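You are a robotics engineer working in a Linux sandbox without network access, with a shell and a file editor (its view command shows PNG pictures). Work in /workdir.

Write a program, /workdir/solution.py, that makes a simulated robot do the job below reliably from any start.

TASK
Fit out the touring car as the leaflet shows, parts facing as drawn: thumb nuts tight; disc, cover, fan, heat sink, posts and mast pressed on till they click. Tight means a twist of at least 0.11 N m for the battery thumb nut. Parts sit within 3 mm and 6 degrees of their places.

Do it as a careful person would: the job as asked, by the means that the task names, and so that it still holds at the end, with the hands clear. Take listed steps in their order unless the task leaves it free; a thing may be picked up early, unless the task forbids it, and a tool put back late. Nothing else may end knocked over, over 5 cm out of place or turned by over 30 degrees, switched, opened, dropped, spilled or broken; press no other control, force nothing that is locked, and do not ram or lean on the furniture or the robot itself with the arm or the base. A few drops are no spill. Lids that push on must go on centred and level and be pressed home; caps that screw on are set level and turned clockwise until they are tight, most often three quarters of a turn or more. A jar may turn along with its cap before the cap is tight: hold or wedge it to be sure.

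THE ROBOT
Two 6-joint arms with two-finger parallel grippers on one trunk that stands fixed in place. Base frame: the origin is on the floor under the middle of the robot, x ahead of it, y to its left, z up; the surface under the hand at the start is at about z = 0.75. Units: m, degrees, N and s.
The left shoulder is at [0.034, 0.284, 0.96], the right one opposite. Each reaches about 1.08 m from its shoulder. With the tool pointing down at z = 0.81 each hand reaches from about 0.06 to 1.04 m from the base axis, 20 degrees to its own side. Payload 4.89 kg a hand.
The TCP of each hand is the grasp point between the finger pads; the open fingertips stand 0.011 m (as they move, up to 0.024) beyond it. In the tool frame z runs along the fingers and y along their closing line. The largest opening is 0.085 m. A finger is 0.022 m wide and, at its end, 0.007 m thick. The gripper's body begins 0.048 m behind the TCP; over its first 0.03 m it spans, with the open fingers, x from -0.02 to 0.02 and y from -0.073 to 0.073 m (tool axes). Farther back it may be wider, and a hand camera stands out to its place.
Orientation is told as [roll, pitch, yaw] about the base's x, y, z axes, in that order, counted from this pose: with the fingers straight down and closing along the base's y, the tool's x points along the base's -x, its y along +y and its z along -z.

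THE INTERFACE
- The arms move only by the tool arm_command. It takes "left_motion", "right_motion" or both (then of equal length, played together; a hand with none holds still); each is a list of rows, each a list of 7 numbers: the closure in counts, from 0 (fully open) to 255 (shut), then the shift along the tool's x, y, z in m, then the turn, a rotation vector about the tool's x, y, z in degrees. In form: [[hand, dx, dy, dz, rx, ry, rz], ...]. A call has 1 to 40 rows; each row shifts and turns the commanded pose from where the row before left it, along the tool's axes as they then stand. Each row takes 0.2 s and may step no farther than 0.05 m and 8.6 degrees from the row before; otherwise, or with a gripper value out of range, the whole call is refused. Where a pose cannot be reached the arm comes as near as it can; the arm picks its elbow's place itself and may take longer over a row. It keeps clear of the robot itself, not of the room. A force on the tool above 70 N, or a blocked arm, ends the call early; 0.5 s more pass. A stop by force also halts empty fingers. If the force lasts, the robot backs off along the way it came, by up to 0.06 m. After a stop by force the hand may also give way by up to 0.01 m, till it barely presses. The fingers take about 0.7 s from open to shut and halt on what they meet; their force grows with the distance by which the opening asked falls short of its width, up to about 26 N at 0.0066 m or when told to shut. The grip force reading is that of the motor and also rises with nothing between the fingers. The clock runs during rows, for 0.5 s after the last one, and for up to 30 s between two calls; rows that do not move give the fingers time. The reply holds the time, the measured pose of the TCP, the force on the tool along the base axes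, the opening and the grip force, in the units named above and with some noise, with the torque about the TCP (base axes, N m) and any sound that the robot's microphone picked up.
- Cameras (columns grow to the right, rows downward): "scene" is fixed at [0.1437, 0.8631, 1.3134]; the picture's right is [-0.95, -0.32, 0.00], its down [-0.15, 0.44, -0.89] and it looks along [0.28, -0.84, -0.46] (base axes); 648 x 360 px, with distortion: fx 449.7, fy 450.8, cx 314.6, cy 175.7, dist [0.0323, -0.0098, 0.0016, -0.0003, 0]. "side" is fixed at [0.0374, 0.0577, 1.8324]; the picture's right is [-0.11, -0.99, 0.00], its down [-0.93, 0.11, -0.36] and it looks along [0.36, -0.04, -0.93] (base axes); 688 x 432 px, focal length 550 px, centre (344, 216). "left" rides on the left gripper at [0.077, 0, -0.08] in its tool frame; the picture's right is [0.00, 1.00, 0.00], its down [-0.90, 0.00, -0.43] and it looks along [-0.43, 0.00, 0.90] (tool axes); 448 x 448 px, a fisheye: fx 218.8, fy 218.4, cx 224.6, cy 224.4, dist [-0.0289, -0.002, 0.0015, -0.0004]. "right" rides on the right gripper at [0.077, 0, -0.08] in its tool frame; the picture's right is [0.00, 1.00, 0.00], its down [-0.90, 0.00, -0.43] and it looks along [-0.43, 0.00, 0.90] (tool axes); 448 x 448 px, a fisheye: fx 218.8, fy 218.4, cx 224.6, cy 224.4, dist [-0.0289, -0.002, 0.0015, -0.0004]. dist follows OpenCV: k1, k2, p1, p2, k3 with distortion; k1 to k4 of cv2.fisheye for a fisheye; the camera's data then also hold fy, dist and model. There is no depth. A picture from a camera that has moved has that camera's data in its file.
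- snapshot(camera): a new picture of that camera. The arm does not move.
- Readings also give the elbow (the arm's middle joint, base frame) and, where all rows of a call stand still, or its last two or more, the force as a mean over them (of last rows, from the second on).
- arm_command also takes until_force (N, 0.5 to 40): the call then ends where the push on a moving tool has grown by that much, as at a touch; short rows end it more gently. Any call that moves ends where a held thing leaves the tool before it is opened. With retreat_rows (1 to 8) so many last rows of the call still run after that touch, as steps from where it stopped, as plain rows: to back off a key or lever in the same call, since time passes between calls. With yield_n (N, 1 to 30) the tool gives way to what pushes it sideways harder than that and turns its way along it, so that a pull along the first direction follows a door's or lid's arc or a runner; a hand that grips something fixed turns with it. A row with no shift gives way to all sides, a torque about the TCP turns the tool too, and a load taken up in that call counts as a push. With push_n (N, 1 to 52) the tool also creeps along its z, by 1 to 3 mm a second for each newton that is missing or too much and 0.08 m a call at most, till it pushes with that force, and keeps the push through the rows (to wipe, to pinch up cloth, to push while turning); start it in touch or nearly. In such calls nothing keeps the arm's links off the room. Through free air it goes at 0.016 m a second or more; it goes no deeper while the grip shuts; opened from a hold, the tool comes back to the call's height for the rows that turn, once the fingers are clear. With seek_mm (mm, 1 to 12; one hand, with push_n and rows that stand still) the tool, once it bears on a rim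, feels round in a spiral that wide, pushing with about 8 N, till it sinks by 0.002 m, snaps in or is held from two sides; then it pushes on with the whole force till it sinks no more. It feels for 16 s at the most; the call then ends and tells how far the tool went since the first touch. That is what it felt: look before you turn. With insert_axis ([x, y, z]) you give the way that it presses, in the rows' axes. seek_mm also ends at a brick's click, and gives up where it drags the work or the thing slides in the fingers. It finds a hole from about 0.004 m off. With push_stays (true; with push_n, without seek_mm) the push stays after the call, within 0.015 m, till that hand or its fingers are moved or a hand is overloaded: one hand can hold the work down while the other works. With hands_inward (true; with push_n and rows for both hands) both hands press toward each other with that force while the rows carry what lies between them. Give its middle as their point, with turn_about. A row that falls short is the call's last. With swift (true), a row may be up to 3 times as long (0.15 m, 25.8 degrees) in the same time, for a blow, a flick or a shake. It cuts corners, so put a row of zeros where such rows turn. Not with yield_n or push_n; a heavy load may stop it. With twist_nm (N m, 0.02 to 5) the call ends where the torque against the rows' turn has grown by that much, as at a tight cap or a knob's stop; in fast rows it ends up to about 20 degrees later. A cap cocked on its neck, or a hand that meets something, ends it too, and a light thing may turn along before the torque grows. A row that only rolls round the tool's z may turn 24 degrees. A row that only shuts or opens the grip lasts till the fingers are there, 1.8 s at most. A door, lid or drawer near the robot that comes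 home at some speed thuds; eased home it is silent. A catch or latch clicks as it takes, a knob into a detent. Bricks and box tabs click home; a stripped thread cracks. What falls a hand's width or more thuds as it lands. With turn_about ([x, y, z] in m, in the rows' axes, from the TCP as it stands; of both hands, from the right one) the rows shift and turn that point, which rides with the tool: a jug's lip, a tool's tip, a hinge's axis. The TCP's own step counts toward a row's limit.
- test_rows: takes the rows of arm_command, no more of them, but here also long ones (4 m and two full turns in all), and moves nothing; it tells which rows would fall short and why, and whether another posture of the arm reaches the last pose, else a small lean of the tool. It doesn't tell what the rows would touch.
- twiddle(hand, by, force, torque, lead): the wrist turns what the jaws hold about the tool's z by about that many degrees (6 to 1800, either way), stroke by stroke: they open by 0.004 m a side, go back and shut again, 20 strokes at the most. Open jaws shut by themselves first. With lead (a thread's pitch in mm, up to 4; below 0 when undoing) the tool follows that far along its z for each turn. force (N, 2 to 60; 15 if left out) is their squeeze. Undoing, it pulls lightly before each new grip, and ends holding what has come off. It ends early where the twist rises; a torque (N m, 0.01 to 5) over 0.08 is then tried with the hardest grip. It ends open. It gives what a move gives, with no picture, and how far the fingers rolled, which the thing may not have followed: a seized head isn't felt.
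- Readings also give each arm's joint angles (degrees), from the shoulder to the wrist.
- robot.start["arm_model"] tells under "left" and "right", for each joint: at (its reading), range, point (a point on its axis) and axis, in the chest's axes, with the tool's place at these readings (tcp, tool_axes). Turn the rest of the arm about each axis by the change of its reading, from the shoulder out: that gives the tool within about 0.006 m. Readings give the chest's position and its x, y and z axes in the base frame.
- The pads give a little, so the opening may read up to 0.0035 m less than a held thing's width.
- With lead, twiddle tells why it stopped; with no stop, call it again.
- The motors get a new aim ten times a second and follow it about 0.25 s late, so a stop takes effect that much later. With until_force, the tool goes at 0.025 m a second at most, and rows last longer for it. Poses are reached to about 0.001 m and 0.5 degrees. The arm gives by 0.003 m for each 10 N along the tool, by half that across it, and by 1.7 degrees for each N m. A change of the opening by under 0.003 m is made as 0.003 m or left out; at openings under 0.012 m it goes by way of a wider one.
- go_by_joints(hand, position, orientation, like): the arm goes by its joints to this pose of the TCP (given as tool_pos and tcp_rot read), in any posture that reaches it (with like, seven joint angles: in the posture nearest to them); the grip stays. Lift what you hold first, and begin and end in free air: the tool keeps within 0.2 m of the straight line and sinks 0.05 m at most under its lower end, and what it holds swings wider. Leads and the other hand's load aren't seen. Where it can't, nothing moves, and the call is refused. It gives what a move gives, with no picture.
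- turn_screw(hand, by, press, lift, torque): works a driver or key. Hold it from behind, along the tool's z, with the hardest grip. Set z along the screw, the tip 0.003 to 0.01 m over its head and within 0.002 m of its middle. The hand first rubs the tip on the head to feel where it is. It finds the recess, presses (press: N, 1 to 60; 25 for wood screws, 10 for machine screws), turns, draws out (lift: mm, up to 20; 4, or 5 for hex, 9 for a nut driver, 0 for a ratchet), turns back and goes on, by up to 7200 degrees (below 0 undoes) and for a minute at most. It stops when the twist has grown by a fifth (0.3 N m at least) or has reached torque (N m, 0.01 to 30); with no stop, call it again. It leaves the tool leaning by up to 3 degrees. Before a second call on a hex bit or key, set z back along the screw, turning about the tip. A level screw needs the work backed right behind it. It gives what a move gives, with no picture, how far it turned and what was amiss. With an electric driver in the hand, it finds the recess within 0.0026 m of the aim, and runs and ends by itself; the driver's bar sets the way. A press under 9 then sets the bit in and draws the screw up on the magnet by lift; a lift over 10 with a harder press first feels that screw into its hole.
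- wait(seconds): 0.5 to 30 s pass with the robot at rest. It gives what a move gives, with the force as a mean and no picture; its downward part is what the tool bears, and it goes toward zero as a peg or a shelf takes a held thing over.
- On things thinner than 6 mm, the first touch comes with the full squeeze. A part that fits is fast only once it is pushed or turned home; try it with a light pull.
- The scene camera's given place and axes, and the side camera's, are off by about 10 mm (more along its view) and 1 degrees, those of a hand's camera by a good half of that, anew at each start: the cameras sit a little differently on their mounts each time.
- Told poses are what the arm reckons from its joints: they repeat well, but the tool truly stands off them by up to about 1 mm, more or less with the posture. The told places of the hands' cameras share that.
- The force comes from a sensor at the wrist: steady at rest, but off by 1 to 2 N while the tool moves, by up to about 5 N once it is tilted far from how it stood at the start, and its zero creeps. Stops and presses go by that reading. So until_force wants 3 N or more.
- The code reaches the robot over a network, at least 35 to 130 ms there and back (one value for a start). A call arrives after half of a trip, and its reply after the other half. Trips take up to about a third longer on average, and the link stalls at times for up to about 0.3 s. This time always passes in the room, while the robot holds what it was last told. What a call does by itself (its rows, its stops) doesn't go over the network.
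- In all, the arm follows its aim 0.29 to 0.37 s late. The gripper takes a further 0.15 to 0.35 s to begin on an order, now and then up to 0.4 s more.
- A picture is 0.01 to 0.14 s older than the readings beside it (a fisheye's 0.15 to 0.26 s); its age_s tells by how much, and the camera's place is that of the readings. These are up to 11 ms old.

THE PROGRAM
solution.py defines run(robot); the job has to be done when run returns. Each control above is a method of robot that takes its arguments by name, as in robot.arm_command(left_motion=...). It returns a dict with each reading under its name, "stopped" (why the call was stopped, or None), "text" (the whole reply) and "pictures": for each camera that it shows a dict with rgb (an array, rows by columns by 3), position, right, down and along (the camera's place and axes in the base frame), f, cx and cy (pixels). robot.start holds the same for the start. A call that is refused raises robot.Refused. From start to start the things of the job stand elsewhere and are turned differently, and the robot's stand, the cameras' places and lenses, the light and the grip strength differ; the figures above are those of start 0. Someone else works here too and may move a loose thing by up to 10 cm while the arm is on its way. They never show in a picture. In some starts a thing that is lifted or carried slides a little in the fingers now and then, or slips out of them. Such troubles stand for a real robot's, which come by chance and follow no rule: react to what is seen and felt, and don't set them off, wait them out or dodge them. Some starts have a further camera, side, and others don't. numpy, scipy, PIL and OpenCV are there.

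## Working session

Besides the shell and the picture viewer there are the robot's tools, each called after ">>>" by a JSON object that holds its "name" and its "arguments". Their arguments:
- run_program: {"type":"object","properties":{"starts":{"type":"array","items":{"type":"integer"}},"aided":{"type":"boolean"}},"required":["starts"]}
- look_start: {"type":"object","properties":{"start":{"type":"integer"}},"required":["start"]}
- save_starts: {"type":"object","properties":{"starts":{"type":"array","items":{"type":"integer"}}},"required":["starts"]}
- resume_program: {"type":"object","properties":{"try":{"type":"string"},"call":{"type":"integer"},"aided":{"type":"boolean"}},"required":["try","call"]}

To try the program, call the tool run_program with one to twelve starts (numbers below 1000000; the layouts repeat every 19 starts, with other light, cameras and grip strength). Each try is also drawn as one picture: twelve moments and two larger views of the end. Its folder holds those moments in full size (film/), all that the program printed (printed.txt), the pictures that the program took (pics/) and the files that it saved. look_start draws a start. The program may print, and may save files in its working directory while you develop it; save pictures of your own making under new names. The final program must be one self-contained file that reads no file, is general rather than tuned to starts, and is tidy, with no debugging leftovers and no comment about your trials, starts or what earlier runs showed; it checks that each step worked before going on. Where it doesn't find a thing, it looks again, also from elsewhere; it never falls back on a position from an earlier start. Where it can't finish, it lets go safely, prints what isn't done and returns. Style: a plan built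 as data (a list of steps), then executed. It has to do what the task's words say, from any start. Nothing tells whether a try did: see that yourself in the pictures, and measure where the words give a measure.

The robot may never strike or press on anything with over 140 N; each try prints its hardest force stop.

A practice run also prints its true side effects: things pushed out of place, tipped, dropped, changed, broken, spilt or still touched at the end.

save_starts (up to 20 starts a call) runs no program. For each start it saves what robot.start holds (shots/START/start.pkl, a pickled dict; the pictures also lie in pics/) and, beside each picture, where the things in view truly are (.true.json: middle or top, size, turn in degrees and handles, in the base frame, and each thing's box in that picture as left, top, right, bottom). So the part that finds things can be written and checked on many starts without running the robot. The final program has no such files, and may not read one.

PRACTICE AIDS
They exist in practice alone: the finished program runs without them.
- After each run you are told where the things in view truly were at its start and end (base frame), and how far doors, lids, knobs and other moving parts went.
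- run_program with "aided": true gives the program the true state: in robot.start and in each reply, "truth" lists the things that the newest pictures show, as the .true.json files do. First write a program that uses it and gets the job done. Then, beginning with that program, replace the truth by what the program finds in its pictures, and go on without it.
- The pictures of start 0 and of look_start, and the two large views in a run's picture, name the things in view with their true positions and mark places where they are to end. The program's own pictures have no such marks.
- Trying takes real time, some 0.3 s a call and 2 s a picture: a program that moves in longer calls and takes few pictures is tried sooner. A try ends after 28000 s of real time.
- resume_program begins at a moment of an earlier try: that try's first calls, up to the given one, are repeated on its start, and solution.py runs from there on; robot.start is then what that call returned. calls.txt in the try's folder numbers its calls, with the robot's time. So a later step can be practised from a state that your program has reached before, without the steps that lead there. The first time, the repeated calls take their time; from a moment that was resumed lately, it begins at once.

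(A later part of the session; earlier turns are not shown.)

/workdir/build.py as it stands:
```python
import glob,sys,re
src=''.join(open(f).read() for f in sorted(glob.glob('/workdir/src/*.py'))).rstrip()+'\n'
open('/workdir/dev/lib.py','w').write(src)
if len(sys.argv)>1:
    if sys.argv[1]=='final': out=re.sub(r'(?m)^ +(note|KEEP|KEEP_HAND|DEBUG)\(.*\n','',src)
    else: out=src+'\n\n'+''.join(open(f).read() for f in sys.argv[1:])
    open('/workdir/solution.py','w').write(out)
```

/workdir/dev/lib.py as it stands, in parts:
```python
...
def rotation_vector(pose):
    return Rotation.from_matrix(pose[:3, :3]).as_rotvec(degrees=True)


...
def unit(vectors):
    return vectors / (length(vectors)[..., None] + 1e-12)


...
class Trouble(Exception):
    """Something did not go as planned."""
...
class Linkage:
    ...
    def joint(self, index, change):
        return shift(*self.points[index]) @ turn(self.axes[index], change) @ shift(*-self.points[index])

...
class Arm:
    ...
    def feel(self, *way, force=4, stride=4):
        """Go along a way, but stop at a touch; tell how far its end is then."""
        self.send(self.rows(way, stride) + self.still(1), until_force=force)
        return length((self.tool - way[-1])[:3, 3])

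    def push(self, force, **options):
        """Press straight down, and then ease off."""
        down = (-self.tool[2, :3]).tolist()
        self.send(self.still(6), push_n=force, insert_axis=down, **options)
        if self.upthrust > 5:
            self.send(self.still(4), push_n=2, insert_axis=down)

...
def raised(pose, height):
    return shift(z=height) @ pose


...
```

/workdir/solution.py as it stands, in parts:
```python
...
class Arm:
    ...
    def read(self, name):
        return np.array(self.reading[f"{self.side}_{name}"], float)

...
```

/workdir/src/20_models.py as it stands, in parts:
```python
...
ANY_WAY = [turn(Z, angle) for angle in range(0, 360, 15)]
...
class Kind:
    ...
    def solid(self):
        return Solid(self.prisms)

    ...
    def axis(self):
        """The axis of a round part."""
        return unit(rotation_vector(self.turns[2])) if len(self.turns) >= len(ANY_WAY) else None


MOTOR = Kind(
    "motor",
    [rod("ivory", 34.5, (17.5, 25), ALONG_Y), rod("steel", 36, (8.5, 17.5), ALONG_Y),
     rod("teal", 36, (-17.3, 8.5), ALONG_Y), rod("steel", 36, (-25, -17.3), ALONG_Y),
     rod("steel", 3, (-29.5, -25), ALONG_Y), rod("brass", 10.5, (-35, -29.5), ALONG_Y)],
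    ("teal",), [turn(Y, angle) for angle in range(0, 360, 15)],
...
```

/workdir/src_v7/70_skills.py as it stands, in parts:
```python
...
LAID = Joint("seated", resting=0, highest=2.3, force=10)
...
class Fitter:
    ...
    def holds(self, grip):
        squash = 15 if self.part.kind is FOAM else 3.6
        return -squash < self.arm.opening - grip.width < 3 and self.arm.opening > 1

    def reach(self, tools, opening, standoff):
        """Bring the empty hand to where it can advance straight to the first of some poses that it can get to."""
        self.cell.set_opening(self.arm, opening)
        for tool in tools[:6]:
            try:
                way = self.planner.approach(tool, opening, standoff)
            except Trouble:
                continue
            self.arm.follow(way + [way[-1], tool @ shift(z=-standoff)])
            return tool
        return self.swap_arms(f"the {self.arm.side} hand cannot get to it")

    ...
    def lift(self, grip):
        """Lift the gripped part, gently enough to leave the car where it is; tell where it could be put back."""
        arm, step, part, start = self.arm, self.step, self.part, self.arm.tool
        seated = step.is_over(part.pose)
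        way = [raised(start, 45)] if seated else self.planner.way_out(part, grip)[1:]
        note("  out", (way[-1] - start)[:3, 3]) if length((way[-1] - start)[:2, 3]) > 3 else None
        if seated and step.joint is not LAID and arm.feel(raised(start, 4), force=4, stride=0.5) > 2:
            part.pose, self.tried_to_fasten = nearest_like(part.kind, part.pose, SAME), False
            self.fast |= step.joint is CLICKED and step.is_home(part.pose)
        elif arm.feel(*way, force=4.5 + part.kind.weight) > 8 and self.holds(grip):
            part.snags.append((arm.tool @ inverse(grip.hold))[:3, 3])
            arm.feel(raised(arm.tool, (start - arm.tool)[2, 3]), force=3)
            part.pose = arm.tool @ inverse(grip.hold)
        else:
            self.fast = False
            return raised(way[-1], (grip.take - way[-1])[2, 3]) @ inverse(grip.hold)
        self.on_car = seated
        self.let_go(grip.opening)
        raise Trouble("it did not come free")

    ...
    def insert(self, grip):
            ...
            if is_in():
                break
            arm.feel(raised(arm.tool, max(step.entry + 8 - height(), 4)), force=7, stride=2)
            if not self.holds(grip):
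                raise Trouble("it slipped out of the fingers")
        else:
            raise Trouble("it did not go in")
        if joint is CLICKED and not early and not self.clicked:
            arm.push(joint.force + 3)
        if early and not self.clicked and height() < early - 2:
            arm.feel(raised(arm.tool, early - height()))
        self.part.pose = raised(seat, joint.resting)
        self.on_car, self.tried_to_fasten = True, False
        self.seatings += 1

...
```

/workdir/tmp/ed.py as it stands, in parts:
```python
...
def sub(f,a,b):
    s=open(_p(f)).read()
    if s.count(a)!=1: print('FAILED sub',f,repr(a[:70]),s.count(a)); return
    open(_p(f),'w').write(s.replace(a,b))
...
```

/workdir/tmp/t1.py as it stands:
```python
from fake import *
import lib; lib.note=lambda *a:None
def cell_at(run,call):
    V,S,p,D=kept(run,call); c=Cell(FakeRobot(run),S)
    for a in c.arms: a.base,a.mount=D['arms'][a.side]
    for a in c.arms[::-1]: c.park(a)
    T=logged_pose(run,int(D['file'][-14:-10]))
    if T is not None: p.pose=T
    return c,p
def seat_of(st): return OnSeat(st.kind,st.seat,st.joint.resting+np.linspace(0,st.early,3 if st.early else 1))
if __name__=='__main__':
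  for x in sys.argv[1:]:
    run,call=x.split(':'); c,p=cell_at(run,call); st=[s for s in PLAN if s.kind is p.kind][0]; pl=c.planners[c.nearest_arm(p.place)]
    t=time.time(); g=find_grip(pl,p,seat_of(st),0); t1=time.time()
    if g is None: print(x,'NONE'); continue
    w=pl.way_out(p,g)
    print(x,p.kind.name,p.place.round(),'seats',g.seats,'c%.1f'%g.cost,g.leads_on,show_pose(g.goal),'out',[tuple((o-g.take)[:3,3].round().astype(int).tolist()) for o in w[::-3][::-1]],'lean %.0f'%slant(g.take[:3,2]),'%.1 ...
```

```bash
cd /workdir && cat tmp/st.py; python3 tmp/st.py post 022 | cut -c1-230 | head -60
```

```text
import glob,re,sys
names='motor|speed controller|receiver|servo|heat sink|fan|cover|disc|foam bumper|transponder|battery|bumper plate|strap|thumb nut|mast|post'
for f in sorted(sum([glob.glob(f'/workdir/runs/{r}_start*/log.txt') for r in sys.argv[2:]],[])):
    cur=None; out=[]
    for l in open(f):
        m=re.match(rf'\d+ \d+ ({names})$',l.strip())
        if m: cur=m.group(1); continue
        if cur!=sys.argv[1]: continue
        l=l.strip()
        if ' grip ' in l and 'seats=True' in l: out.append('| '+' '.join(l.split()[6:8]))
        elif 'took' in l: out.append('w'+re.search(r'width ([\d.]+)',l).group(1))
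        elif '  at [' in l: out.append(re.sub(r'\s+',' ',l[l.index('['):]))
        elif 'push_n' in l and 'push_n=2 ' not in l: out.append('P'+re.search(r'push_n=(\d+)',l).group(1)+('!' if 'snap' in l else '')+' w'+re.search(r'w=([\d.]+)',l).group(1))
        elif 'TROUBLE' in l: out.append(l[l.index('TROUBLE')+8:][:25].upper())
        elif 'pressed' in l: out.append('pressed')
    print(f.split('/')[3].replace('start',''),' '.join(out)[:330])
022_42 w12.9 | 44/45 w13+7/7 w12.9 [ 0. -0. 8.5] P25! w12.9 [0.8 0.8 0.3] | 58/30 w13+7/10 w12.9 [-0.1 0.2 8.3] P25 w12.9 [0.6 1.2 1.8] P34! w0.0 pressed | 59/30 w7+10/10 w6.7 [0.1 0.1 2.2] P28! w6.7 w12.9 | 0/0 w7+10/10 w6.7 [ 0.
022_44 w6.7 | 42/45 w13+7/7 w12.7 [-0.6 -0.3 8.9] P25! w12.7 [-0.7 -0.1 1.4] | 44/45 w13+7/7 w12.7 [0.1 0.2 3.7] P34! w0.0 pressed | 45/45 w13+7/10 w12.7 [0.1 0.1 3.1] P34! w0.0 pressed | 46/45 w13+4/10 w12.7 [-0.5 -0.5 3.3] THE L
022_46 | 29/60 w13+4/4 w12.7 [ 0.2 -0.2 8.3] P25 w12.7 [1.8 0.5 2.9] P34! w0.0 pressed | 59/30 w13+7/10 w12.7 [-0. -0.1 2.2] P34! w0.0 pressed w12.7 | 0/0 w7+10/10 w6.9 [0.1 0.4 1. ] P28! w6.9 w12.7 | 1/0 w7+10/10 w6.9 [-0.6 0.5 0
022_47 | 1/0 w7+10/10 w6.6 [-0.4 -0.3 1.7] P28! w6.6 | 44/45 w13+7/10 w12.9 [-0.1 -0.3 4. ] P34! w0.0 pressed | 44/15 w7+10/10 w6.6 [-0.8 -0. 1.9] P28! w6.6 | 44/45 w13+7/7 w12.9 [-0.5 0.4 7.7] P25 w12.9 [-2.1 -0.6 1.5] P34! w0.0 
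022_48 w12.7 | 45/45 w13+4/7 w12.7 [0.3 0.9 7.3] P25 w12.7 [ 0.6 -1. 0.6] P34! w0.0 pressed | 59/30 w13+7/10 w12.7 [ 0.4 -0.7 8.1] P25! w12.7 [ 0.4 -0.6 -0.4] THE LEFT ARM DID NOT ARRI w12.0 | 58/30 w7+10/10 w6.8 [-0.1 -0.3 0.7] P
022_51 | 29/60 w13+4/4 w12.7 [-0.2 0.3 8.8] P25 w12.7 [0.4 1.5 2.9] P34! w0.0 pressed | 43/45 w13+7/10 w12.7 [ 0.4 -0. 3.5] P34! w0.0 pressed w6.8 | 45/45 w13+7/10 w12.7 [-0.2 0.2 7.7] P25! w12.7 [-1.1 1.5 -0.1] | 44/15 w7+10/10 w
022_52 | 44/45 w13+4/10 w12.7 [-0.1 -0.5 7.7] P25! w12.7 [-0.6 0.4 -1. ] | 29/60 w13+4/7 w12.7 [-0.7 0.3 7.7] P25! w12.7 [0.8 0.1 1.5] P34! w0.0 pressed | 1/0 w7+10/10 w6.8 THE LEFT ARM DID NOT ARRI w36.9 THE FINGERS DID NOT CLOSE
022_53 | 29/60 w13+4/4 w12.7 [-0.4 0.1 9.3] P25 w12.7 [1.8 0.6 0.5] P34! w0.0 pressed | 44/45 w13+7/7 w12.7 [ 0.2 -0.2 3.7] P34! w0.0 pressed | 44/45 w13+7/10 w12.7 [-0.3 0.3 7.3] P25! w12.7 [-0.6 1. -0.1] w12.7 | 0/0 w7+10/10 w6.
022_55 | 44/45 w13+7/10 w12.9 [-0.4 -0. 8.1] P25! w12.9 [-0.1 0.7 0.5] w12.9 | 43/45 w13+7/10 w12.9 [ 0.2 -0.3 7.6] P25! w12.9 [0.4 0.3 0.4] w6.9 | 45/45 w13+7/10 w12.9 [ 0.1 -0.1 3.5] P34! w0.0 pressed | 59/30 w7+10/10 w6.9 [-0. 
022_62 | 1/0 w7+10/10 w6.8 [-0.2 0.3 0.7] P28! w6.8 w12.7 | 30/60 w13+4/7 w12.7 [-0.3 -0.5 8.1] P25! w12.7 [ 0.6 -0.2 0.1] P34! w0.0 pressed w12.7 | 0/0 w7+10/10 w6.8 [-0.3 0.2 2.6] P25 w6.8 [ 1. -0.5 0.6] P28! w7.3 | 0/0 w7+10/10
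022_73 | 44/45 w13+7/10 w12.7 [-0.3 0.3 7.9] P25! w12.7 [ 0.6 -0.7 -0.4] | 56/30 w13+7/10 w12.7 [ 0.4 -0.4 9.1] P25! w12.7 [ 0.4 -0.8 -0.1] w12.7 | 29/60 w13+7/7 w12.7 [-0.7 -0. 7.6] P25! w12.7 [-1.9 0.9 0.3] | 43/45 w13+4/7 w12.7
022_75 | 0/0 w7+10/10 w6.8 [0.1 0.1 7.8] P25! w6.8 [ 0.7 -0.9 -0.3] | 0/60 w13+7/7 w12.7 [-0.1 0.1 3.5] P34! w0.0 pressed | 44/45 w13+7/10 w12.7 [-0.6 -0. 3.7] P34! w0.0 pressed | 44/45 w13+7/10 w12.7 [0.5 0.3 6.9] P25 w12.7 [ 0.7
```

```bash
cd /workdir && PYTHONPATH=tmp python3 - <<'E'
from ed import *
m='src/20_models.py'; g='src/52_grips.py'; s='src/70_skills.py'
sub(m,'''        return unit(rotation_vector(self.turns[2])) if len(self.turns) >= len(ANY_WAY) else None
''','''        return unit(rotation_vector(self.turns[2])) if len(self.turns) >= len(ANY_WAY) else None

    @property
    def slender(self):
        """Whether it would topple on the car unless it is on its pin."""
        long, wide, high = np.ptp(self.solid.corners, axis=0)
        return high > 3 * max(long, wide)
''')
sub(s,'''            arm.push(joint.force + 3)
''','''            arm.push(joint.force + 3)
            if step.kind.slender and not self.clicked and self.holds(grip) and self.is_loose():
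                raise Trouble("it did not click on")
''')
sub(s,'''        if seated and step.joint is not LAID and arm.feel(raised(start, 4), force=4, stride=0.5) > 2:
''','''        if seated and step.joint is not LAID and not self.is_loose():
''')
sub(s,'''    def reach(self, tools, opening, standoff):''','''    def is_loose(self):
        """Whether the held part follows a light pull."""
        return self.arm.feel(raised(self.arm.tool, 4), force=4, stride=0.5) < 2

    def reach(self, tools, opening, standoff):''')
E
grep -n "def move" -A36 src/70_skills.py | tail -24; grep -h "TROUBLE" runs/022_start*/log.txt runs/018_start*/log.txt | sed 's/^[0-9]* [0-9]* *TROUBLE//' | cut -c1-70 | sort | uniq -c | sort -rn
```

```text
176-        try:
177-            if grip.seats:
178-                self.insert(grip)
179-            else:
180-                self.set_down(grip, grip.goal)
181-        except Trouble:
182-            if self.holds(grip):
183-                arm.feel(raised(arm.tool, 25), force=7)
184-                self.set_down(grip, origin)
185-                self.let_go(grip.opening)
186-            else:
187-                part.pose = arm.tool @ inverse(grip.hold)
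188-                part.pose[2, 3] = self.cell.scene.tops(part)(part.place) + 8
189-            raise
190-        part.bad_grips.pop()
191-        self.moves += 1
192-        self.next_arm = arm if grip.seats or grip.leads_on else None
193-        self.let_go(grip.release)
194-
195-    def holds(self, grip):
196-        squash = 15 if self.part.kind is FOAM else 3.6
197-        return -squash < self.arm.opening - grip.width < 3 and self.arm.opening > 1
198-
199-    def is_loose(self):
     14  the fingers met something on their way to it 
     13  it did not come free 
     11  the left hand has no room to grip it 
      8  the left arm did not arrive: it fell short 
      8  the fingers did not close on it 
      8  it did not go in 
      7  the right hand has no room to grip it 
      5  it slipped out of the fingers 
      1  the right arm did not arrive: stopped in row 9 (right hand): the held
      1  the right arm did not arrive: stopped in row 8 (right hand): the held
      1  the right arm did not arrive: stopped in row 7 (right hand): the held
      1  the right arm did not arrive: stopped in row 6 (right hand): the held
      1  the right arm did not arrive: stopped in row 4 (right hand): the held
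      1  the left arm did not arrive: stopped in row 4 (left hand): the held t
      1  the left arm did not arrive: stopped in row 10 (left hand): the held 
```

```bash
cd /workdir && grep -h -B3 "  short" runs/022_start*/log.txt | cut -c1-330 | head -50
```

```text
953 1778   grip left seats=True c10.2 46/45 w13+4/10 to [-150.   -28.   102.7] [   0.    0. -105.]
959 1796   took: left 1.5 width 12.7/13.0 0.2
966 1812   at [-0.5 -0.5  3.3]
968 1815   short [-20.3  -1.7 -30.   -0.2  -0.2   0. ] [ 42.9  79.    1.2  46.5 121.1 142.8] t: 1815.4
--
572 918       > push_n=10 seek_mm=6 z=62.5 F=[0. 0. 0.] w=23.9 it sank and bears again, or is held from two sides 
572 918   at [-0.8  1.3  4.4]
576 923       >  z=135.6 F=[-1. -0. -0.] w=0.0 the held thing left the tool 
576 923   short [-281.6 -272.    73.8    1.2   -1.2  -41.4] [ 15.3  32.5  84.1 117.5  89.5  96.5] t: 923.4
--
1127 2085   at [ 0.4 -0.7  8.1]
1128 2088       > push_n=25 seek_mm=3 z=73.6 F=[ 4. -1.  1.] w=12.7 it sank and bears again, or is held from two sides snap
1128 2088   at [ 0.4 -0.6 -0.4]
1130 2092   short [ -6.2   0.4 -14.8   0.2  -0.3  -0.1] [  15.    77.1    1.1   47.6   81.9 -166.9] t: 2092.2
--
670 1038   grip right seats=True c2.2 2/0 w24+7/10 to [ 85. -36.  35.] [0. 0. 0.]
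676 1048   took: left 0.3 width 23.9/24.0 0.2
680 1056       >  z=141.5 F=[ 0.  0. -0.] w=0.0 the held thing left the tool thud
680 1056   short [-369.1 -145.    48.1    0.8    1.4   16. ] [  -6.9    7.4  118.6  124.9   89.  -112.8] t: 1056.1
--
1094 1995   grip left seats=True c0.7 1/0 w7+10/10 to [-150.    28.    98.7] [ 0.  0. 30.]
1100 2006   took: left 0.5 width 6.8/7.0 0.2
1104 2014       >  z=158.2 F=[-1.  1. -0.] w=0.0 the held thing left the tool thud
1104 2014   short [-261.7  -64.2  -19.5    0.2   -0.1  -18.1] [ 25.2   9.1 113.9 123.4  90.2 -37.9] t: 2013.8
--
344 591   grip left seats=True c0.7 1/0 w22+10/10 to [21. 36. 37.] [0. 0. 0.]
350 603   took: left 0.9 width 21.9/22.0 0.0
354 609       >  z=140.6 F=[ 0.  1. -0.] w=0.0 the held thing left the tool 
354 609   short [-226.8  -98.1   40.    -0.5    0.2    0.2] [ -3.3  33.5  81.5 114.5  89.6 -93.1] t: 609.3
--
1084 2007       > push_n=2 z=98.4 F=[-0. -8.  3.] w=12.7  
1084 2007   at [ 0.7 -1.1  1.9]
1085 2008       > until_force=4 z=98.4 F=[ 2. -0.  2.] w=12.7 TOUCH 
1087 2011   short [-20.1  -0.9 -47.2  -0.1  -0.1  -0. ] [ 41.5  78.3   4.6  46.8 120.1 145.3] t: 2010.6
--
left_finger_force: 0.0
left_
1087 2011   TROUBLE the left arm did not arrive: it fell short 
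1089 2014   short [-21.6   0.1 -21.1   0.    0.    0. ] [ 41.5  78.6   1.1  43.8 120.2 145.2] t: 2013.7
```

```bash
cd /workdir && rm -f tmp/stop && python3 build.py dev/x_dev.py && cp -r src src_v8 && python3 -c "import ast;ast.parse(open('solution.py').read())" && ./py tmp/t1.py 022_55:300 2>&1 | tail -2; df -h /workdir | tail -1; free -g | head -2
```

```text
022_55:300 speed controller [-26.  36.  81.] seats True c0.7 False [-25.   36.   39.5] rot [0. 0. 0.] out [(0, 0, 0), (0, 0, 12), (0, 0, 24), (0, 0, 36), (0, 0, 48)] lean 0 0.4 0.0
/dev/vda        252G   11G   71G  14% /
               total        used        free      shared  buff/cache   available
Mem:               3           0           3           0           0           3
```

>>> {"name": "run_program", "arguments": {"starts": [190,191,193,197,201,208,195,196,198,200,203,205], "aided": true}}

```text
start 190: the program ran to its end; ended at 1845 s after 971 calls; force stops 0; side effects: none; picture: runs/025_start190/film.png
truly, at the start (base frame, m): car servo middle [0.689, 0.243, 0.77], turned -32.0 degrees; car receiver middle [0.327, 0.227, 0.767], turned -120.0 degrees; car speed controller middle [0.476, 0.236, 0.776], turned 165.0 degrees; car motor middle [0.356, -0.334, 0.784], turned 85.0 degrees; race battery middle [0.307, -0.175, 0.77], turned 81.0 degrees; battery strap middle [0.383, -0.1, 0.772], turned -90.0 degrees; foam bumper middle [0.644, 0.063, 0.775], turned 176.0 degrees; bumper plate middle [0.37, 0.078, 0.772], turned 65.0 degrees; lap transponder middle [0.386, -0.204, 0.772], turned 82.0 degrees; servo disc middle [0.495, 0.366, 0.77], turned -45.0 degrees; receiver cover middle [0.64, 0.322, 0.772], turned 32.0 degrees; cooling fan middle [0.634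, 0.21, 0.771], turned 129.0 degrees; motor heat sink middle [0.68, -0.313, 0.758], turned 4.0 degrees; battery thumb nut middle [0.428, -0.17, 0.771], turned -119.0 degrees; battery thumb nut middle [0.558, -0.216, 0.771], turned -80.0 degrees; body shell post middle [0.449, 0.379, 0.773], turned -12.0 degrees
truly, at the end (base frame, m): car servo middle [0.507, 0.096, 0.815], turned -90.0 degrees; car receiver middle [0.507, 0.046, 0.803], turned -90.0 degrees; car speed controller middle [0.507, 0.0, 0.805], turned 90.0 degrees; car motor middle [0.516, -0.048, 0.813], turned -90.0 degrees; race battery middle [0.576, 0.024, 0.807], turned -90.0 degrees; battery strap middle [0.575, 0.024, 0.826], turned -90.0 degrees; foam bumper middle [0.543, 0.216, 0.804], turned -90.0 degrees; bumper plate middle [0.543, 0.209, 0.819], turned 90.0 degrees; lap transponder middle [0.579, 0.11, 0.801], turned 90.0 degrees; servo disc middle [0.507, 0.106, 0.836], turned -64.0 degrees; receiver cover middle [0.507, 0.046, 0.809], turned 90.0 degrees; cooling fan middle [0.507, 0.0, 0.819], turned -180.0 degrees; motor heat sink middle [0.511, -0.048, 0.83], turned 89.0 degrees; battery thumb nut middle [0.576, 0.085, 0.829], turned -165.0 degrees; battery thumb nut middle [0.576, -0.035, 0.829], turned -92.0 degrees; body shell post middle [0.57, -0.125, 0.865], turned 112.0 degrees

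start 191: the program ran to its end; ended at 1791 s after 1031 calls; force stops 1, the hardest at 70 N; side effects: none; picture: runs/025_start191/film.png
truly, at the start (base frame, m): car servo middle [0.495, 0.229, 0.786], turned -103.0 degrees; car receiver middle [0.713, 0.211, 0.766], turned 14.0 degrees; car speed controller middle [0.72, 0.282, 0.76], turned -102.0 degrees; car motor middle [0.556, -0.407, 0.768], turned 104.0 degrees; race battery middle [0.552, -0.197, 0.778], turned 28.0 degrees; battery strap middle [0.433, -0.1, 0.772], turned -90.0 degrees; foam bumper middle [0.425, 0.175, 0.775], turned 0.0 degrees; bumper plate middle [0.495, -0.004, 0.772], turned 13.0 degrees; lap transponder middle [0.493, -0.286, 0.772], turned 101.0 degrees; servo disc middle [0.58, 0.234, 0.77], turned 103.0 degrees; receiver cover middle [0.614, 0.304, 0.772], turned 66.0 degrees; cooling fan middle [0.72, 0.333, 0.762], turned 90.0 degrees; motor heat sink middle [0.657, -0.378, 0.767], turned -124.0 degrees; battery thumb nut middle [0.468, -0.17, 0.771], turned 103.0 degrees; battery thumb nut middle [0.348, -0.009, 0.755], turned -8.0 degrees; body shell post middle [0.49, 0.358, 0.773], turned -11.0 degrees
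truly, at the end (base frame, m): car servo middle [0.556, 0.097, 0.815], turned -90.0 degrees; car receiver middle [0.557, 0.046, 0.803], turned 90.0 degrees; car speed controller middle [0.557, 0.0, 0.805], turned -90.0 degrees; car motor middle [0.565, -0.048, 0.813], turned -90.0 degrees; race battery middle [0.626, 0.025, 0.807], turned -90.0 degrees; battery strap middle [0.625, 0.025, 0.826], turned -90.0 degrees; foam bumper middle [0.593, 0.217, 0.804], turned -90.0 degrees; bumper plate middle [0.592, 0.209, 0.819], turned 90.0 degrees; lap transponder middle [0.629, 0.11, 0.801], turned 90.0 degrees; servo disc middle [0.556, 0.107, 0.836], turned 61.0 degrees; receiver cover middle [0.557, 0.046, 0.809], turned 90.0 degrees; cooling fan middle [0.557, 0.0, 0.819], turned 180.0 degrees; motor heat sink middle [0.561, -0.048, 0.83], turned 90.0 degrees; battery thumb nut middle [0.626, -0.035, 0.829], turned 88.0 degrees; battery thumb nut middle [0.626, 0.085, 0.829], turned -21.0 degrees; body shell post middle [0.562, 0.209, 0.839], turned 160.0 degrees

start 193: the program ran to its end; ended at 2128 s after 1170 calls; force stops 0; side effects: none; picture: runs/025_start193/film.png
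truly, at the start (base frame, m): car servo middle [0.842, 0.066, 0.77], turned 94.0 degrees; car receiver middle [0.449, -0.005, 0.758], turned -124.0 degrees; car speed controller middle [0.775, 0.181, 0.776], turned -27.0 degrees; car motor middle [0.457, -0.241, 0.768], turned -162.0 degrees; race battery middle [0.799, -0.356, 0.778], turned 10.0 degrees; battery strap middle [0.556, -0.191, 0.772], turned 93.0 degrees; foam bumper middle [0.479, 0.207, 0.769], turned -179.0 degrees; bumper plate middle [0.482, 0.052, 0.769], turned -108.0 degrees; lap transponder middle [0.667, -0.437, 0.758], turned -10.0 degrees; servo disc middle [0.746, 0.261, 0.77], turned 92.0 degrees; receiver cover middle [0.833, 0.152, 0.756], turned -29.0 degrees; cooling fan middle [0.826, 0.254, 0.755], turned 168.0 degrees; motor heat sink middle [0.509, -0.358, 0.774], turned -75.0 degrees; battery thumb nut middle [0.599, -0.236, 0.771], turned -73.0 degrees; battery thumb nut middle [0.477, -0.312, 0.755], turned -161.0 degrees; body shell post middle [0.554, 0.292, 0.773], turned 10.0 degrees
truly, at the end (base frame, m): car servo middle [0.657, 0.047, 0.815], turned -90.0 degrees; car receiver middle [0.657, -0.004, 0.803], turned -90.0 degrees; car speed controller middle [0.657, -0.05, 0.805], turned -90.0 degrees; car motor middle [0.666, -0.098, 0.813], turned -89.0 degrees; race battery middle [0.726, -0.025, 0.807], turned -90.0 degrees; battery strap middle [0.726, -0.025, 0.826], turned 90.0 degrees; foam bumper middle [0.692, 0.167, 0.804], turned -90.0 degrees; bumper plate middle [0.692, 0.158, 0.819], turned -90.0 degrees; lap transponder middle [0.729, 0.06, 0.801], turned 90.0 degrees; servo disc middle [0.657, 0.057, 0.836], turned 95.0 degrees; receiver cover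 middle [0.657, -0.004, 0.809], turned -90.0 degrees; cooling fan middle [0.657, -0.05, 0.819], turned 90.0 degrees; motor heat sink middle [0.661, -0.098, 0.83], turned 90.0 degrees; battery thumb nut middle [0.726, 0.035, 0.829], turned -44.0 degrees; battery thumb nut middle [0.726, -0.085, 0.829], turned -151.0 degrees; body shell post middle [0.721, -0.175, 0.865], turned 176.0 degrees
solution.py:2281: UserWarning: Gimbal lock detected. Setting third angle to zero since it is not possible to uniquely determine all angles.
  self.move()

start 197: the program ran to its end; ended at 1999 s after 1116 calls; force stops 0; side effects: none; picture: runs/025_start197/film.png
truly, at the start (base frame, m): car servo middle [0.829, 0.224, 0.77], turned 127.0 degrees; car receiver middle [0.646, 0.277, 0.774], turned 6.0 degrees; car speed controller middle [0.596, -0.101, 0.776], turned -107.0 degrees; car motor middle [0.733, -0.24, 0.784], turned 84.0 degrees; race battery middle [0.498, -0.386, 0.778], turned -113.0 degrees; battery strap middle [0.66, -0.399, 0.772], turned -114.0 degrees; foam bumper middle [0.462, 0.085, 0.759], turned -10.0 degrees; bumper plate middle [0.533, -0.01, 0.772], turned 0.0 degrees; lap transponder middle [0.799, -0.442, 0.762], turned -168.0 degrees; servo disc middle [0.814, 0.12, 0.754], turned 39.0 degrees; receiver cover middle [0.822, 0.304, 0.764], turned -27.0 degrees; cooling fan middle [0.736, 0.242, 0.771], turned -97.0 degrees; motor heat sink middle [0.859, -0.311, 0.758], turned 117.0 degrees; battery thumb nut middle [0.598, -0.263, 0.771], turned -176.0 degrees; battery thumb nut middle [0.522, -0.301, 0.771], turned 35.0 degrees; body shell post middle [0.595, 0.203, 0.773], turned -104.0 degrees
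truly, at the end (base frame, m): car servo middle [0.657, 0.046, 0.815], turned -90.0 degrees; car receiver middle [0.656, -0.004, 0.803], turned -90.0 degrees; car speed controller middle [0.657, -0.051, 0.805], turned -90.0 degrees; car motor middle [0.666, -0.099, 0.813], turned -90.0 degrees; race battery middle [0.725, -0.025, 0.807], turned -90.0 degrees; battery strap middle [0.726, -0.025, 0.826], turned -90.0 degrees; foam bumper middle [0.692, 0.167, 0.804], turned -90.0 degrees; bumper plate middle [0.693, 0.158, 0.819], turned 90.0 degrees; lap transponder middle [0.729, 0.06, 0.801], turned -90.0 degrees; servo disc middle [0.657, 0.056, 0.836], turned 72.0 degrees; receiver cover middle [0.657, -0.004, 0.809], turned -90.0 degrees; cooling fan middle [0.657, -0.051, 0.819], turned -90.0 degrees; motor heat sink middle [0.661, -0.098, 0.83], turned -90.0 degrees; battery thumb nut middle [0.726, 0.035, 0.829], turned -130.0 degrees; battery thumb nut middle [0.726, -0.085, 0.829], turned 94.0 degrees; body shell post middle [0.663, 0.159, 0.839], turned 144.0 degrees

start 201: the program ran to its end; ended at 1928 s after 1016 calls; force stops 0; side effects: none; picture: runs/025_start201/film.png
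truly, at the start (base frame, m): car servo middle [0.671, 0.2, 0.77], turned 78.0 degrees; car receiver middle [0.321, 0.363, 0.758], turned -20.0 degrees; car speed controller middle [0.662, 0.128, 0.769], turned -91.0 degrees; car motor middle [0.635, -0.36, 0.768], turned 55.0 degrees; race battery middle [0.489, -0.276, 0.778], turned -91.0 degrees; battery strap middle [0.359, -0.199, 0.772], turned -87.0 degrees; foam bumper middle [0.381, 0.24, 0.775], turned 88.0 degrees; bumper plate middle [0.429, 0.082, 0.772], turned -56.0 degrees; lap transponder middle [0.399, -0.297, 0.772], turned -4.0 degrees; servo disc middle [0.424, 0.153, 0.77], turned 55.0 degrees; receiver cover middle [0.661, 0.307, 0.767], turned 69.0 degrees; cooling fan middle [0.688, 0.385, 0.755], turned 137.0 degrees; motor heat sink middle [0.324, -0.077, 0.766], turned 37.0 degrees; battery thumb nut middle [0.468, -0.127, 0.771], turned -115.0 degrees; battery thumb nut middle [0.31, 0.011, 0.755], turned -88.0 degrees; body shell post middle [0.457, 0.313, 0.773], turned 18.0 degrees
truly, at the end (base frame, m): car servo middle [0.507, 0.147, 0.815], turned -90.0 degrees; car receiver middle [0.507, 0.096, 0.803], turned -90.0 degrees; car speed controller middle [0.507, 0.05, 0.805], turned -90.0 degrees; car motor middle [0.516, 0.002, 0.813], turned -90.0 degrees; race battery middle [0.576, 0.075, 0.807], turned -90.0 degrees; battery strap middle [0.576, 0.076, 0.826], turned -90.0 degrees; foam bumper middle [0.542, 0.267, 0.804], turned -90.0 degrees; bumper plate middle [0.542, 0.259, 0.819], turned -90.0 degrees; lap transponder middle [0.578, 0.16, 0.801], turned 90.0 degrees; servo disc middle [0.507, 0.157, 0.836], turned 81.0 degrees; receiver cover middle [0.507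, 0.096, 0.809], turned 90.0 degrees; cooling fan middle [0.507, 0.05, 0.819], turned -180.0 degrees; motor heat sink middle [0.511, 0.002, 0.83], turned 90.0 degrees; battery thumb nut middle [0.576, 0.135, 0.829], turned -82.0 degrees; battery thumb nut middle [0.576, 0.015, 0.829], turned -60.0 degrees; body shell post middle [0.513, 0.259, 0.839], turned -163.0 degrees

start 208: the program ran to its end; ended at 1907 s after 1073 calls; force stops 0; side effects: none; picture: runs/025_start208/film.png
truly, at the start (base frame, m): car servo middle [0.734, 0.004, 0.76], turned 65.0 degrees; car receiver middle [0.59, 0.286, 0.774], turned -94.0 degrees; car speed controller middle [0.44, 0.103, 0.776], turned 159.0 degrees; car motor middle [0.588, -0.17, 0.784], turned 147.0 degrees; race battery middle [0.395, -0.168, 0.778], turned 169.0 degrees; battery strap middle [0.397, -0.052, 0.772], turned -107.0 degrees; foam bumper middle [0.364, 0.226, 0.759], turned -6.0 degrees; bumper plate middle [0.367, 0.096, 0.756], turned -160.0 degrees; lap transponder middle [0.685, -0.354, 0.756], turned -38.0 degrees; servo disc middle [0.705, 0.414, 0.76], turned 92.0 degrees; receiver cover middle [0.457, 0.263, 0.772], turned -68.0 degrees; cooling fan middle [0.43, 0.188, 0.771], turned -170.0 degrees; motor heat sink middle [0.614, -0.258, 0.774], turned 24.0 degrees; battery thumb nut middle [0.474, -0.146, 0.771], turned -46.0 degrees; battery thumb nut middle [0.713, -0.171, 0.755], turned 7.0 degrees; body shell post middle [0.47, 0.34, 0.789], turned -90.0 degrees
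truly, at the end (base frame, m): car servo middle [0.557, 0.147, 0.815], turned -90.0 degrees; car receiver middle [0.557, 0.096, 0.803], turned -90.0 degrees; car speed controller middle [0.556, 0.05, 0.805], turned 90.0 degrees; car motor middle [0.566, 0.002, 0.813], turned -90.0 degrees; race battery middle [0.626, 0.075, 0.807], turned -90.0 degrees; battery strap middle [0.626, 0.075, 0.826], turned -90.0 degrees; foam bumper middle [0.593, 0.266, 0.804], turned -90.0 degrees; bumper plate middle [0.593, 0.259, 0.819], turned 90.0 degrees; lap transponder middle [0.629, 0.16, 0.801], turned -90.0 degrees; servo disc middle [0.557, 0.157, 0.836], turned 146.0 degrees; receiver cover middle [0.557, 0.096, 0.809], turned -90.0 degrees; cooling fan middle [0.556, 0.05, 0.819], turned 90.0 degrees; motor heat sink middle [0.561, 0.002, 0.83], turned 90.0 degrees; battery thumb nut middle [0.626, 0.135, 0.829], turned -90.0 degrees; battery thumb nut middle [0.626, 0.015, 0.829], turned -12.0 degrees; body shell post middle [0.563, 0.259, 0.839], turned -83.0 degrees

start 195: the program ran to its end; ended at 1860 s after 1063 calls; force stops 0; side effects: none; picture: runs/025_start195/film.png
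truly, at the start (base frame, m): car servo middle [0.448, 0.28, 0.76], turned -128.0 degrees; car receiver middle [0.626, 0.186, 0.774], turned -26.0 degrees; car speed controller middle [0.591, -0.028, 0.776], turned 148.0 degrees; car motor middle [0.833, -0.315, 0.774], turned -89.0 degrees; race battery middle [0.678, -0.413, 0.778], turned 4.0 degrees; battery strap middle [0.503, -0.182, 0.772], turned -4.0 degrees; foam bumper middle [0.498, 0.125, 0.775], turned -23.0 degrees; bumper plate middle [0.467, 0.014, 0.766], turned -65.0 degrees; lap transponder middle [0.469, -0.311, 0.756], turned 116.0 degrees; servo disc middle [0.839, 0.244, 0.754], turned 44.0 degrees; receiver cover middle [0.744, 0.277, 0.772], turned -172.0 degrees; cooling fan middle [0.633, 0.272, 0.771], turned 21.0 degrees; motor heat sink middle [0.793, -0.235, 0.774], turned -84.0 degrees; battery thumb nut middle [0.635, -0.29, 0.771], turned -135.0 degrees; battery thumb nut middle [0.481, -0.379, 0.755], turned 98.0 degrees; body shell post middle [0.57, 0.24, 0.789], turned -90.0 degrees
truly, at the end (base frame, m): car servo middle [0.657, 0.048, 0.815], turned -90.0 degrees; car receiver middle [0.657, -0.003, 0.803], turned -90.0 degrees; car speed controller middle [0.657, -0.05, 0.805], turned 90.0 degrees; car motor middle [0.666, -0.098, 0.813], turned -90.0 degrees; race battery middle [0.726, -0.025, 0.807], turned -90.0 degrees; battery strap middle [0.726, -0.025, 0.826], turned 90.0 degrees; foam bumper middle [0.694, 0.167, 0.804], turned -90.0 degrees; bumper plate middle [0.693, 0.159, 0.819], turned -90.0 degrees; lap transponder middle [0.729, 0.06, 0.801], turned 90.0 degrees; servo disc middle [0.657, 0.058, 0.836], turned 37.0 degrees; receiver cover middle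 [0.657, -0.004, 0.809], turned 90.0 degrees; cooling fan middle [0.657, -0.05, 0.819], turned 0.0 degrees; motor heat sink middle [0.661, -0.098, 0.83], turned -90.0 degrees; battery thumb nut middle [0.726, 0.035, 0.829], turned -169.0 degrees; battery thumb nut middle [0.726, -0.085, 0.829], turned 103.0 degrees; body shell post middle [0.663, 0.159, 0.839], turned -105.0 degrees

start 196: the program ran to its end; ended at 2105 s after 1090 calls; force stops 0; side effects: none; picture: runs/025_start196/film.png
truly, at the start (base frame, m): car servo middle [0.557, 0.372, 0.786], turned -61.0 degrees; car receiver middle [0.373, 0.171, 0.758], turned -175.0 degrees; car speed controller middle [0.712, 0.27, 0.771], turned -54.0 degrees; car motor middle [0.354, -0.012, 0.768], turned -7.0 degrees; race battery middle [0.551, -0.364, 0.772], turned -101.0 degrees; battery strap middle [0.66, -0.129, 0.772], turned -157.0 degrees; foam bumper middle [0.425, 0.225, 0.775], turned 0.0 degrees; bumper plate middle [0.422, 0.086, 0.772], turned -45.0 degrees; lap transponder middle [0.488, -0.36, 0.756], turned 151.0 degrees; servo disc middle [0.738, 0.417, 0.754], turned -20.0 degrees; receiver cover middle [0.729, 0.354, 0.756], turned -159.0 degrees; cooling fan middle [0.525, 0.42, 0.771], turned -90.0 degrees; motor heat sink middle [0.715, -0.213, 0.766], turned 171.0 degrees; battery thumb nut middle [0.505, -0.107, 0.771], turned -164.0 degrees; battery thumb nut middle [0.632, -0.313, 0.771], turned 96.0 degrees; body shell post middle [0.455, 0.347, 0.773], turned 121.0 degrees
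truly, at the end (base frame, m): car servo middle [0.557, 0.146, 0.815], turned -90.0 degrees; car receiver middle [0.557, 0.096, 0.803], turned -90.0 degrees; car speed controller middle [0.557, 0.05, 0.805], turned -90.0 degrees; car motor middle [0.566, 0.001, 0.813], turned -90.0 degrees; race battery middle [0.626, 0.074, 0.807], turned -90.0 degrees; battery strap middle [0.627, 0.075, 0.826], turned -90.0 degrees; foam bumper middle [0.593, 0.266, 0.804], turned -90.0 degrees; bumper plate middle [0.593, 0.259, 0.819], turned -90.0 degrees; lap transponder middle [0.629, 0.159, 0.801], turned 90.0 degrees; servo disc middle [0.557, 0.156, 0.836], turned -56.0 degrees; receiver cover middle [0.557, 0.096, 0.809], turned 90.0 degrees; cooling fan middle [0.557, 0.05, 0.819], turned 180.0 degrees; motor heat sink middle [0.561, 0.002, 0.83], turned 90.0 degrees; battery thumb nut middle [0.626, 0.135, 0.829], turned -173.0 degrees; battery thumb nut middle [0.626, 0.015, 0.829], turned 109.0 degrees; body shell post middle [0.623, 0.259, 0.839], turned 42.0 degrees

start 198: the program ran to its end; ended at 1835 s after 1035 calls; force stops 0; side effects: none; picture: runs/025_start198/film.png
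truly, at the start (base frame, m): car servo middle [0.759, 0.195, 0.77], turned 103.0 degrees; car receiver middle [0.667, 0.262, 0.774], turned -10.0 degrees; car speed controller middle [0.451, -0.066, 0.776], turned -162.0 degrees; car motor middle [0.676, -0.279, 0.784], turned 108.0 degrees; race battery middle [0.476, -0.518, 0.762], turned 161.0 degrees; battery strap middle [0.556, -0.296, 0.772], turned 116.0 degrees; foam bumper middle [0.476, 0.055, 0.775], turned -96.0 degrees; bumper plate middle [0.367, 0.072, 0.756], turned -6.0 degrees; lap transponder middle [0.477, -0.376, 0.772], turned 148.0 degrees; servo disc middle [0.714, 0.19, 0.754], turned 34.0 degrees; receiver cover middle [0.721, 0.06, 0.764], turned -58.0 degrees; cooling fan middle [0.372, 0.233, 0.755], turned 19.0 degrees; motor heat sink middle [0.398, -0.256, 0.774], turned 94.0 degrees; battery thumb nut middle [0.483, -0.224, 0.771], turned -65.0 degrees; battery thumb nut middle [0.726, -0.459, 0.755], turned -89.0 degrees; body shell post middle [0.451, 0.178, 0.773], turned -85.0 degrees
truly, at the end (base frame, m): car servo middle [0.557, -0.003, 0.815], turned -90.0 degrees; car receiver middle [0.556, -0.054, 0.803], turned -90.0 degrees; car speed controller middle [0.557, -0.1, 0.805], turned -90.0 degrees; car motor middle [0.566, -0.148, 0.813], turned -90.0 degrees; race battery middle [0.626, -0.075, 0.807], turned -90.0 degrees; battery strap middle [0.626, -0.075, 0.826], turned 90.0 degrees; foam bumper middle [0.593, 0.117, 0.804], turned -90.0 degrees; bumper plate middle [0.592, 0.109, 0.819], turned -90.0 degrees; lap transponder middle [0.629, 0.01, 0.801], turned -90.0 degrees; servo disc middle [0.557, 0.007, 0.836], turned 8.0 degrees; receiver cover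 middle [0.557, -0.054, 0.809], turned -90.0 degrees; cooling fan middle [0.557, -0.1, 0.819], turned -90.0 degrees; motor heat sink middle [0.561, -0.148, 0.83], turned 90.0 degrees; battery thumb nut middle [0.626, -0.015, 0.829], turned -70.0 degrees; battery thumb nut middle [0.626, -0.135, 0.829], turned -51.0 degrees; body shell post middle [0.621, -0.225, 0.865], turned 152.0 degrees

start 200: the program ran to its end; ended at 2642 s after 1422 calls; force stops 0; side effects: none; picture: runs/025_start200/film.png
truly, at the start (base frame, m): car servo middle [0.841, 0.097, 0.77], turned -178.0 degrees; car receiver middle [0.785, -0.163, 0.774], turned 2.0 degrees; car speed controller middle [0.828, -0.016, 0.76], turned -64.0 degrees; car motor middle [0.569, -0.562, 0.768], turned -172.0 degrees; race battery middle [0.733, -0.463, 0.778], turned 103.0 degrees; battery strap middle [0.666, -0.302, 0.772], turned -3.0 degrees; foam bumper middle [0.492, -0.023, 0.775], turned 0.0 degrees; bumper plate middle [0.573, -0.108, 0.772], turned 83.0 degrees; lap transponder middle [0.456, -0.426, 0.756], turned -39.0 degrees; servo disc middle [0.657, 0.085, 0.77], turned 42.0 degrees; receiver cover middle [0.75, 0.179, 0.772], turned -22.0 degrees; cooling fan middle [0.473, 0.114, 0.762], turned -168.0 degrees; motor heat sink middle [0.466, -0.314, 0.758], turned 21.0 degrees; battery thumb nut middle [0.598, -0.355, 0.771], turned 125.0 degrees; battery thumb nut middle [0.512, -0.429, 0.771], turned -21.0 degrees; body shell post middle [0.577, 0.107, 0.773], turned -2.0 degrees
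truly, at the end (base frame, m): car servo middle [0.656, -0.053, 0.815], turned -90.0 degrees; car receiver middle [0.657, -0.104, 0.803], turned 90.0 degrees; car speed controller middle [0.658, -0.15, 0.805], turned -90.0 degrees; car motor middle [0.667, -0.198, 0.813], turned -90.0 degrees; race battery middle [0.726, -0.125, 0.807], turned -90.0 degrees; battery strap middle [0.726, -0.125, 0.826], turned 90.0 degrees; foam bumper middle [0.692, 0.067, 0.804], turned -89.0 degrees; bumper plate middle [0.692, 0.059, 0.819], turned 91.0 degrees; lap transponder middle [0.729, -0.04, 0.801], turned 90.0 degrees; servo disc middle [0.656, -0.043, 0.836], turned 46.0 degrees; receiver cover middle [0.657, -0.104, 0.809], turned -90.0 degrees; cooling fan middle [0.658, -0.15, 0.819], turned 180.0 degrees; motor heat sink middle [0.661, -0.198, 0.83], turned 90.0 degrees; battery thumb nut middle [0.726, -0.065, 0.829], turned 130.0 degrees; battery thumb nut middle [0.726, -0.185, 0.829], turned 25.0 degrees; body shell post middle [0.722, 0.059, 0.839], turned 19.0 degrees

start 203: the program ran to its end; ended at 1845 s after 992 calls; force stops 0; side effects: none; picture: runs/025_start203/film.png
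truly, at the start (base frame, m): car servo middle [0.463, 0.331, 0.77], turned 40.0 degrees; car receiver middle [0.818, 0.216, 0.758], turned -85.0 degrees; car speed controller middle [0.744, 0.333, 0.776], turned -20.0 degrees; car motor middle [0.655, -0.269, 0.784], turned 173.0 degrees; race battery middle [0.818, -0.331, 0.774], turned -69.0 degrees; battery strap middle [0.509, -0.104, 0.772], turned -122.0 degrees; foam bumper middle [0.54, 0.2, 0.775], turned -65.0 degrees; bumper plate middle [0.547, 0.024, 0.772], turned 116.0 degrees; lap transponder middle [0.79, -0.187, 0.772], turned 38.0 degrees; servo disc middle [0.68, 0.418, 0.77], turned -29.0 degrees; receiver cover middle [0.829, 0.319, 0.756], turned -113.0 degrees; cooling fan middle [0.627, 0.305, 0.771], turned -77.0 degrees; motor heat sink middle [0.67, -0.365, 0.758], turned -120.0 degrees; battery thumb nut middle [0.588, -0.125, 0.771], turned -93.0 degrees; battery thumb nut middle [0.534, -0.359, 0.755], turned -150.0 degrees; body shell post middle [0.569, 0.307, 0.773], turned 26.0 degrees
truly, at the end (base frame, m): car servo middle [0.657, 0.146, 0.815], turned -90.0 degrees; car receiver middle [0.657, 0.096, 0.803], turned -90.0 degrees; car speed controller middle [0.657, 0.049, 0.805], turned -90.0 degrees; car motor middle [0.666, 0.001, 0.813], turned -90.0 degrees; race battery middle [0.726, 0.074, 0.807], turned -90.0 degrees; battery strap middle [0.726, 0.075, 0.826], turned -91.0 degrees; foam bumper middle [0.693, 0.266, 0.804], turned -90.0 degrees; bumper plate middle [0.693, 0.259, 0.819], turned 90.0 degrees; lap transponder middle [0.728, 0.16, 0.801], turned 91.0 degrees; servo disc middle [0.657, 0.156, 0.836], turned -41.0 degrees; receiver cover middle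 [0.657, 0.096, 0.809], turned -90.0 degrees; cooling fan middle [0.657, 0.049, 0.819], turned -90.0 degrees; motor heat sink middle [0.661, 0.002, 0.83], turned -90.0 degrees; battery thumb nut middle [0.726, 0.135, 0.829], turned -48.0 degrees; battery thumb nut middle [0.726, 0.015, 0.829], turned -79.0 degrees; body shell post middle [0.663, 0.259, 0.839], turned 94.0 degrees

start 205: the program ran to its end; ended at 3501 s after 2040 calls; force stops 0; side effects: none; picture: runs/025_start205/film.png
truly, at the start (base frame, m): car servo middle [0.788, 0.093, 0.77], turned 18.0 degrees; car receiver middle [0.73, 0.191, 0.774], turned 120.0 degrees; car speed controller middle [0.543, -0.05, 0.776], turned 109.0 degrees; car motor middle [0.846, -0.302, 0.768], turned 169.0 degrees; race battery middle [0.444, -0.377, 0.778], turned 180.0 degrees; battery strap middle [0.443, -0.184, 0.772], turned 57.0 degrees; foam bumper middle [0.434, 0.109, 0.774], turned -61.0 degrees; bumper plate middle [0.647, 0.21, 0.772], turned -167.0 degrees; lap transponder middle [0.657, -0.211, 0.772], turned -89.0 degrees; servo disc middle [0.727, 0.288, 0.77], turned 121.0 degrees; receiver cover middle [0.645, 0.32, 0.772], turned -90.0 degrees; cooling fan middle [0.784, 0.291, 0.755], turned 168.0 degrees; motor heat sink middle [0.613, -0.306, 0.774], turned -166.0 degrees; battery thumb nut middle [0.577, -0.223, 0.771], turned 92.0 degrees; battery thumb nut middle [0.746, -0.172, 0.771], turned 29.0 degrees; body shell post middle [0.529, 0.212, 0.773], turned 116.0 degrees
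truly, at the end (base frame, m): car servo middle [0.657, 0.06, 0.811], turned -85.0 degrees; car receiver middle [0.607, -0.004, 0.803], turned 90.0 degrees; car speed controller middle [0.607, -0.05, 0.805], turned 90.0 degrees; car motor middle [0.616, -0.098, 0.813], turned -90.0 degrees; race battery middle [0.676, -0.026, 0.807], turned -90.0 degrees; battery strap middle [0.676, -0.026, 0.826], turned 90.0 degrees; foam bumper middle [0.643, 0.166, 0.804], turned -90.0 degrees; bumper plate middle [0.643, 0.158, 0.819], turned -90.0 degrees; lap transponder middle [0.499, -0.265, 0.772], turned -90.0 degrees; servo disc middle [0.727, 0.288, 0.77], turned 121.0 degrees; receiver cover middle [0.607, -0.004, 0.809], turned -90.0 degrees; cooling fan middle [0.607, -0.05, 0.819], turned 90.0 degrees; motor heat sink middle [0.611, -0.098, 0.83], turned -90.0 degrees; battery thumb nut middle [0.676, -0.085, 0.829], turned 50.0 degrees; battery thumb nut middle [0.676, 0.035, 0.829], turned 0.0 degrees; body shell post middle [0.613, 0.159, 0.839], turned 89.0 degrees
```

```bash
cd /workdir; for r in 190 191 193 197 201 208 195 196 198 200 203 205; do echo "== $r"; grep -E "TROUBLE|RESULT|GAVE|halted|EXCEPTION" runs/025_start$r/log.txt | cut -c1-130 | head -30; done
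```

```text
== 190
971 1845 RESULT all parts are fitted
== 191
1031 1791 RESULT all parts are fitted
== 193
451 668   TROUBLE the fingers did not close on it 
549 826   TROUBLE it did not go in 
1170 2128 RESULT all parts are fitted
== 197
1116 1999 RESULT all parts are fitted
== 201
503 771   TROUBLE it did not go in 
1016 1928 RESULT all parts are fitted
== 208
331 508   TROUBLE it did not go in 
1048 1854   TROUBLE the left arm did not arrive: it fell short 
1050 1857   TROUBLE the left arm did not arrive: it fell short 
1073 1907 RESULT all parts are fitted
== 195
1063 1860 RESULT all parts are fitted
== 196
533 884   TROUBLE it did not go in 
576 969   TROUBLE it did not go in 
1065 2049   TROUBLE the left arm did not arrive: it fell short 
1067 2053   TROUBLE the left arm did not arrive: it fell short 
1090 2105 RESULT all parts are fitted
== 198
1035 1835 RESULT all parts are fitted
== 200
255 419   TROUBLE it did not go in 
397 655   TROUBLE the fingers did not close on it 
422 689   TROUBLE the fingers did not close on it 
560 890   TROUBLE it slipped out of the fingers 
757 1225   TROUBLE it slipped out of the fingers 
1034 1971   TROUBLE the right arm did not arrive: stopped in row 16 (right hand): the held thing left the tool; the commanded pose
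1257 2324   TROUBLE the left arm did not arrive: stopped in row 8 (left hand): the held thing left the tool; the commanded pose is
1422 2642 RESULT all parts are fitted
== 203
992 1845 RESULT all parts are fitted
== 205
282 412   TROUBLE the left arm did not arrive: stopped in row 20 (left hand): the held thing left the tool; the commanded pose is 
314 450   TROUBLE the left hand has no room to grip it 
326 478   TROUBLE the right hand has no room to grip it 
406 575   TROUBLE it is nowhere to be seen 
417 613   TROUBLE the left hand has no room to grip it 
429 641   TROUBLE the right hand has no room to grip it 
520 764   TROUBLE the left hand has no room to grip it 
523 777   GAVE UP
1206 1855   GAVE UP
1675 2918   TROUBLE the left hand has no room to grip it 
1688 2950   TROUBLE the right hand has no room to grip it 
1768 3046   TROUBLE it is nowhere to be seen 
1779 3078   TROUBLE the left hand has no room to grip it 
1791 3107   TROUBLE the right hand has no room to grip it 
1871 3203   TROUBLE it is nowhere to be seen 
1882 3237   TROUBLE the left hand has no room to grip it 
1885 3251   GAVE UP
2040 3501 halted
```

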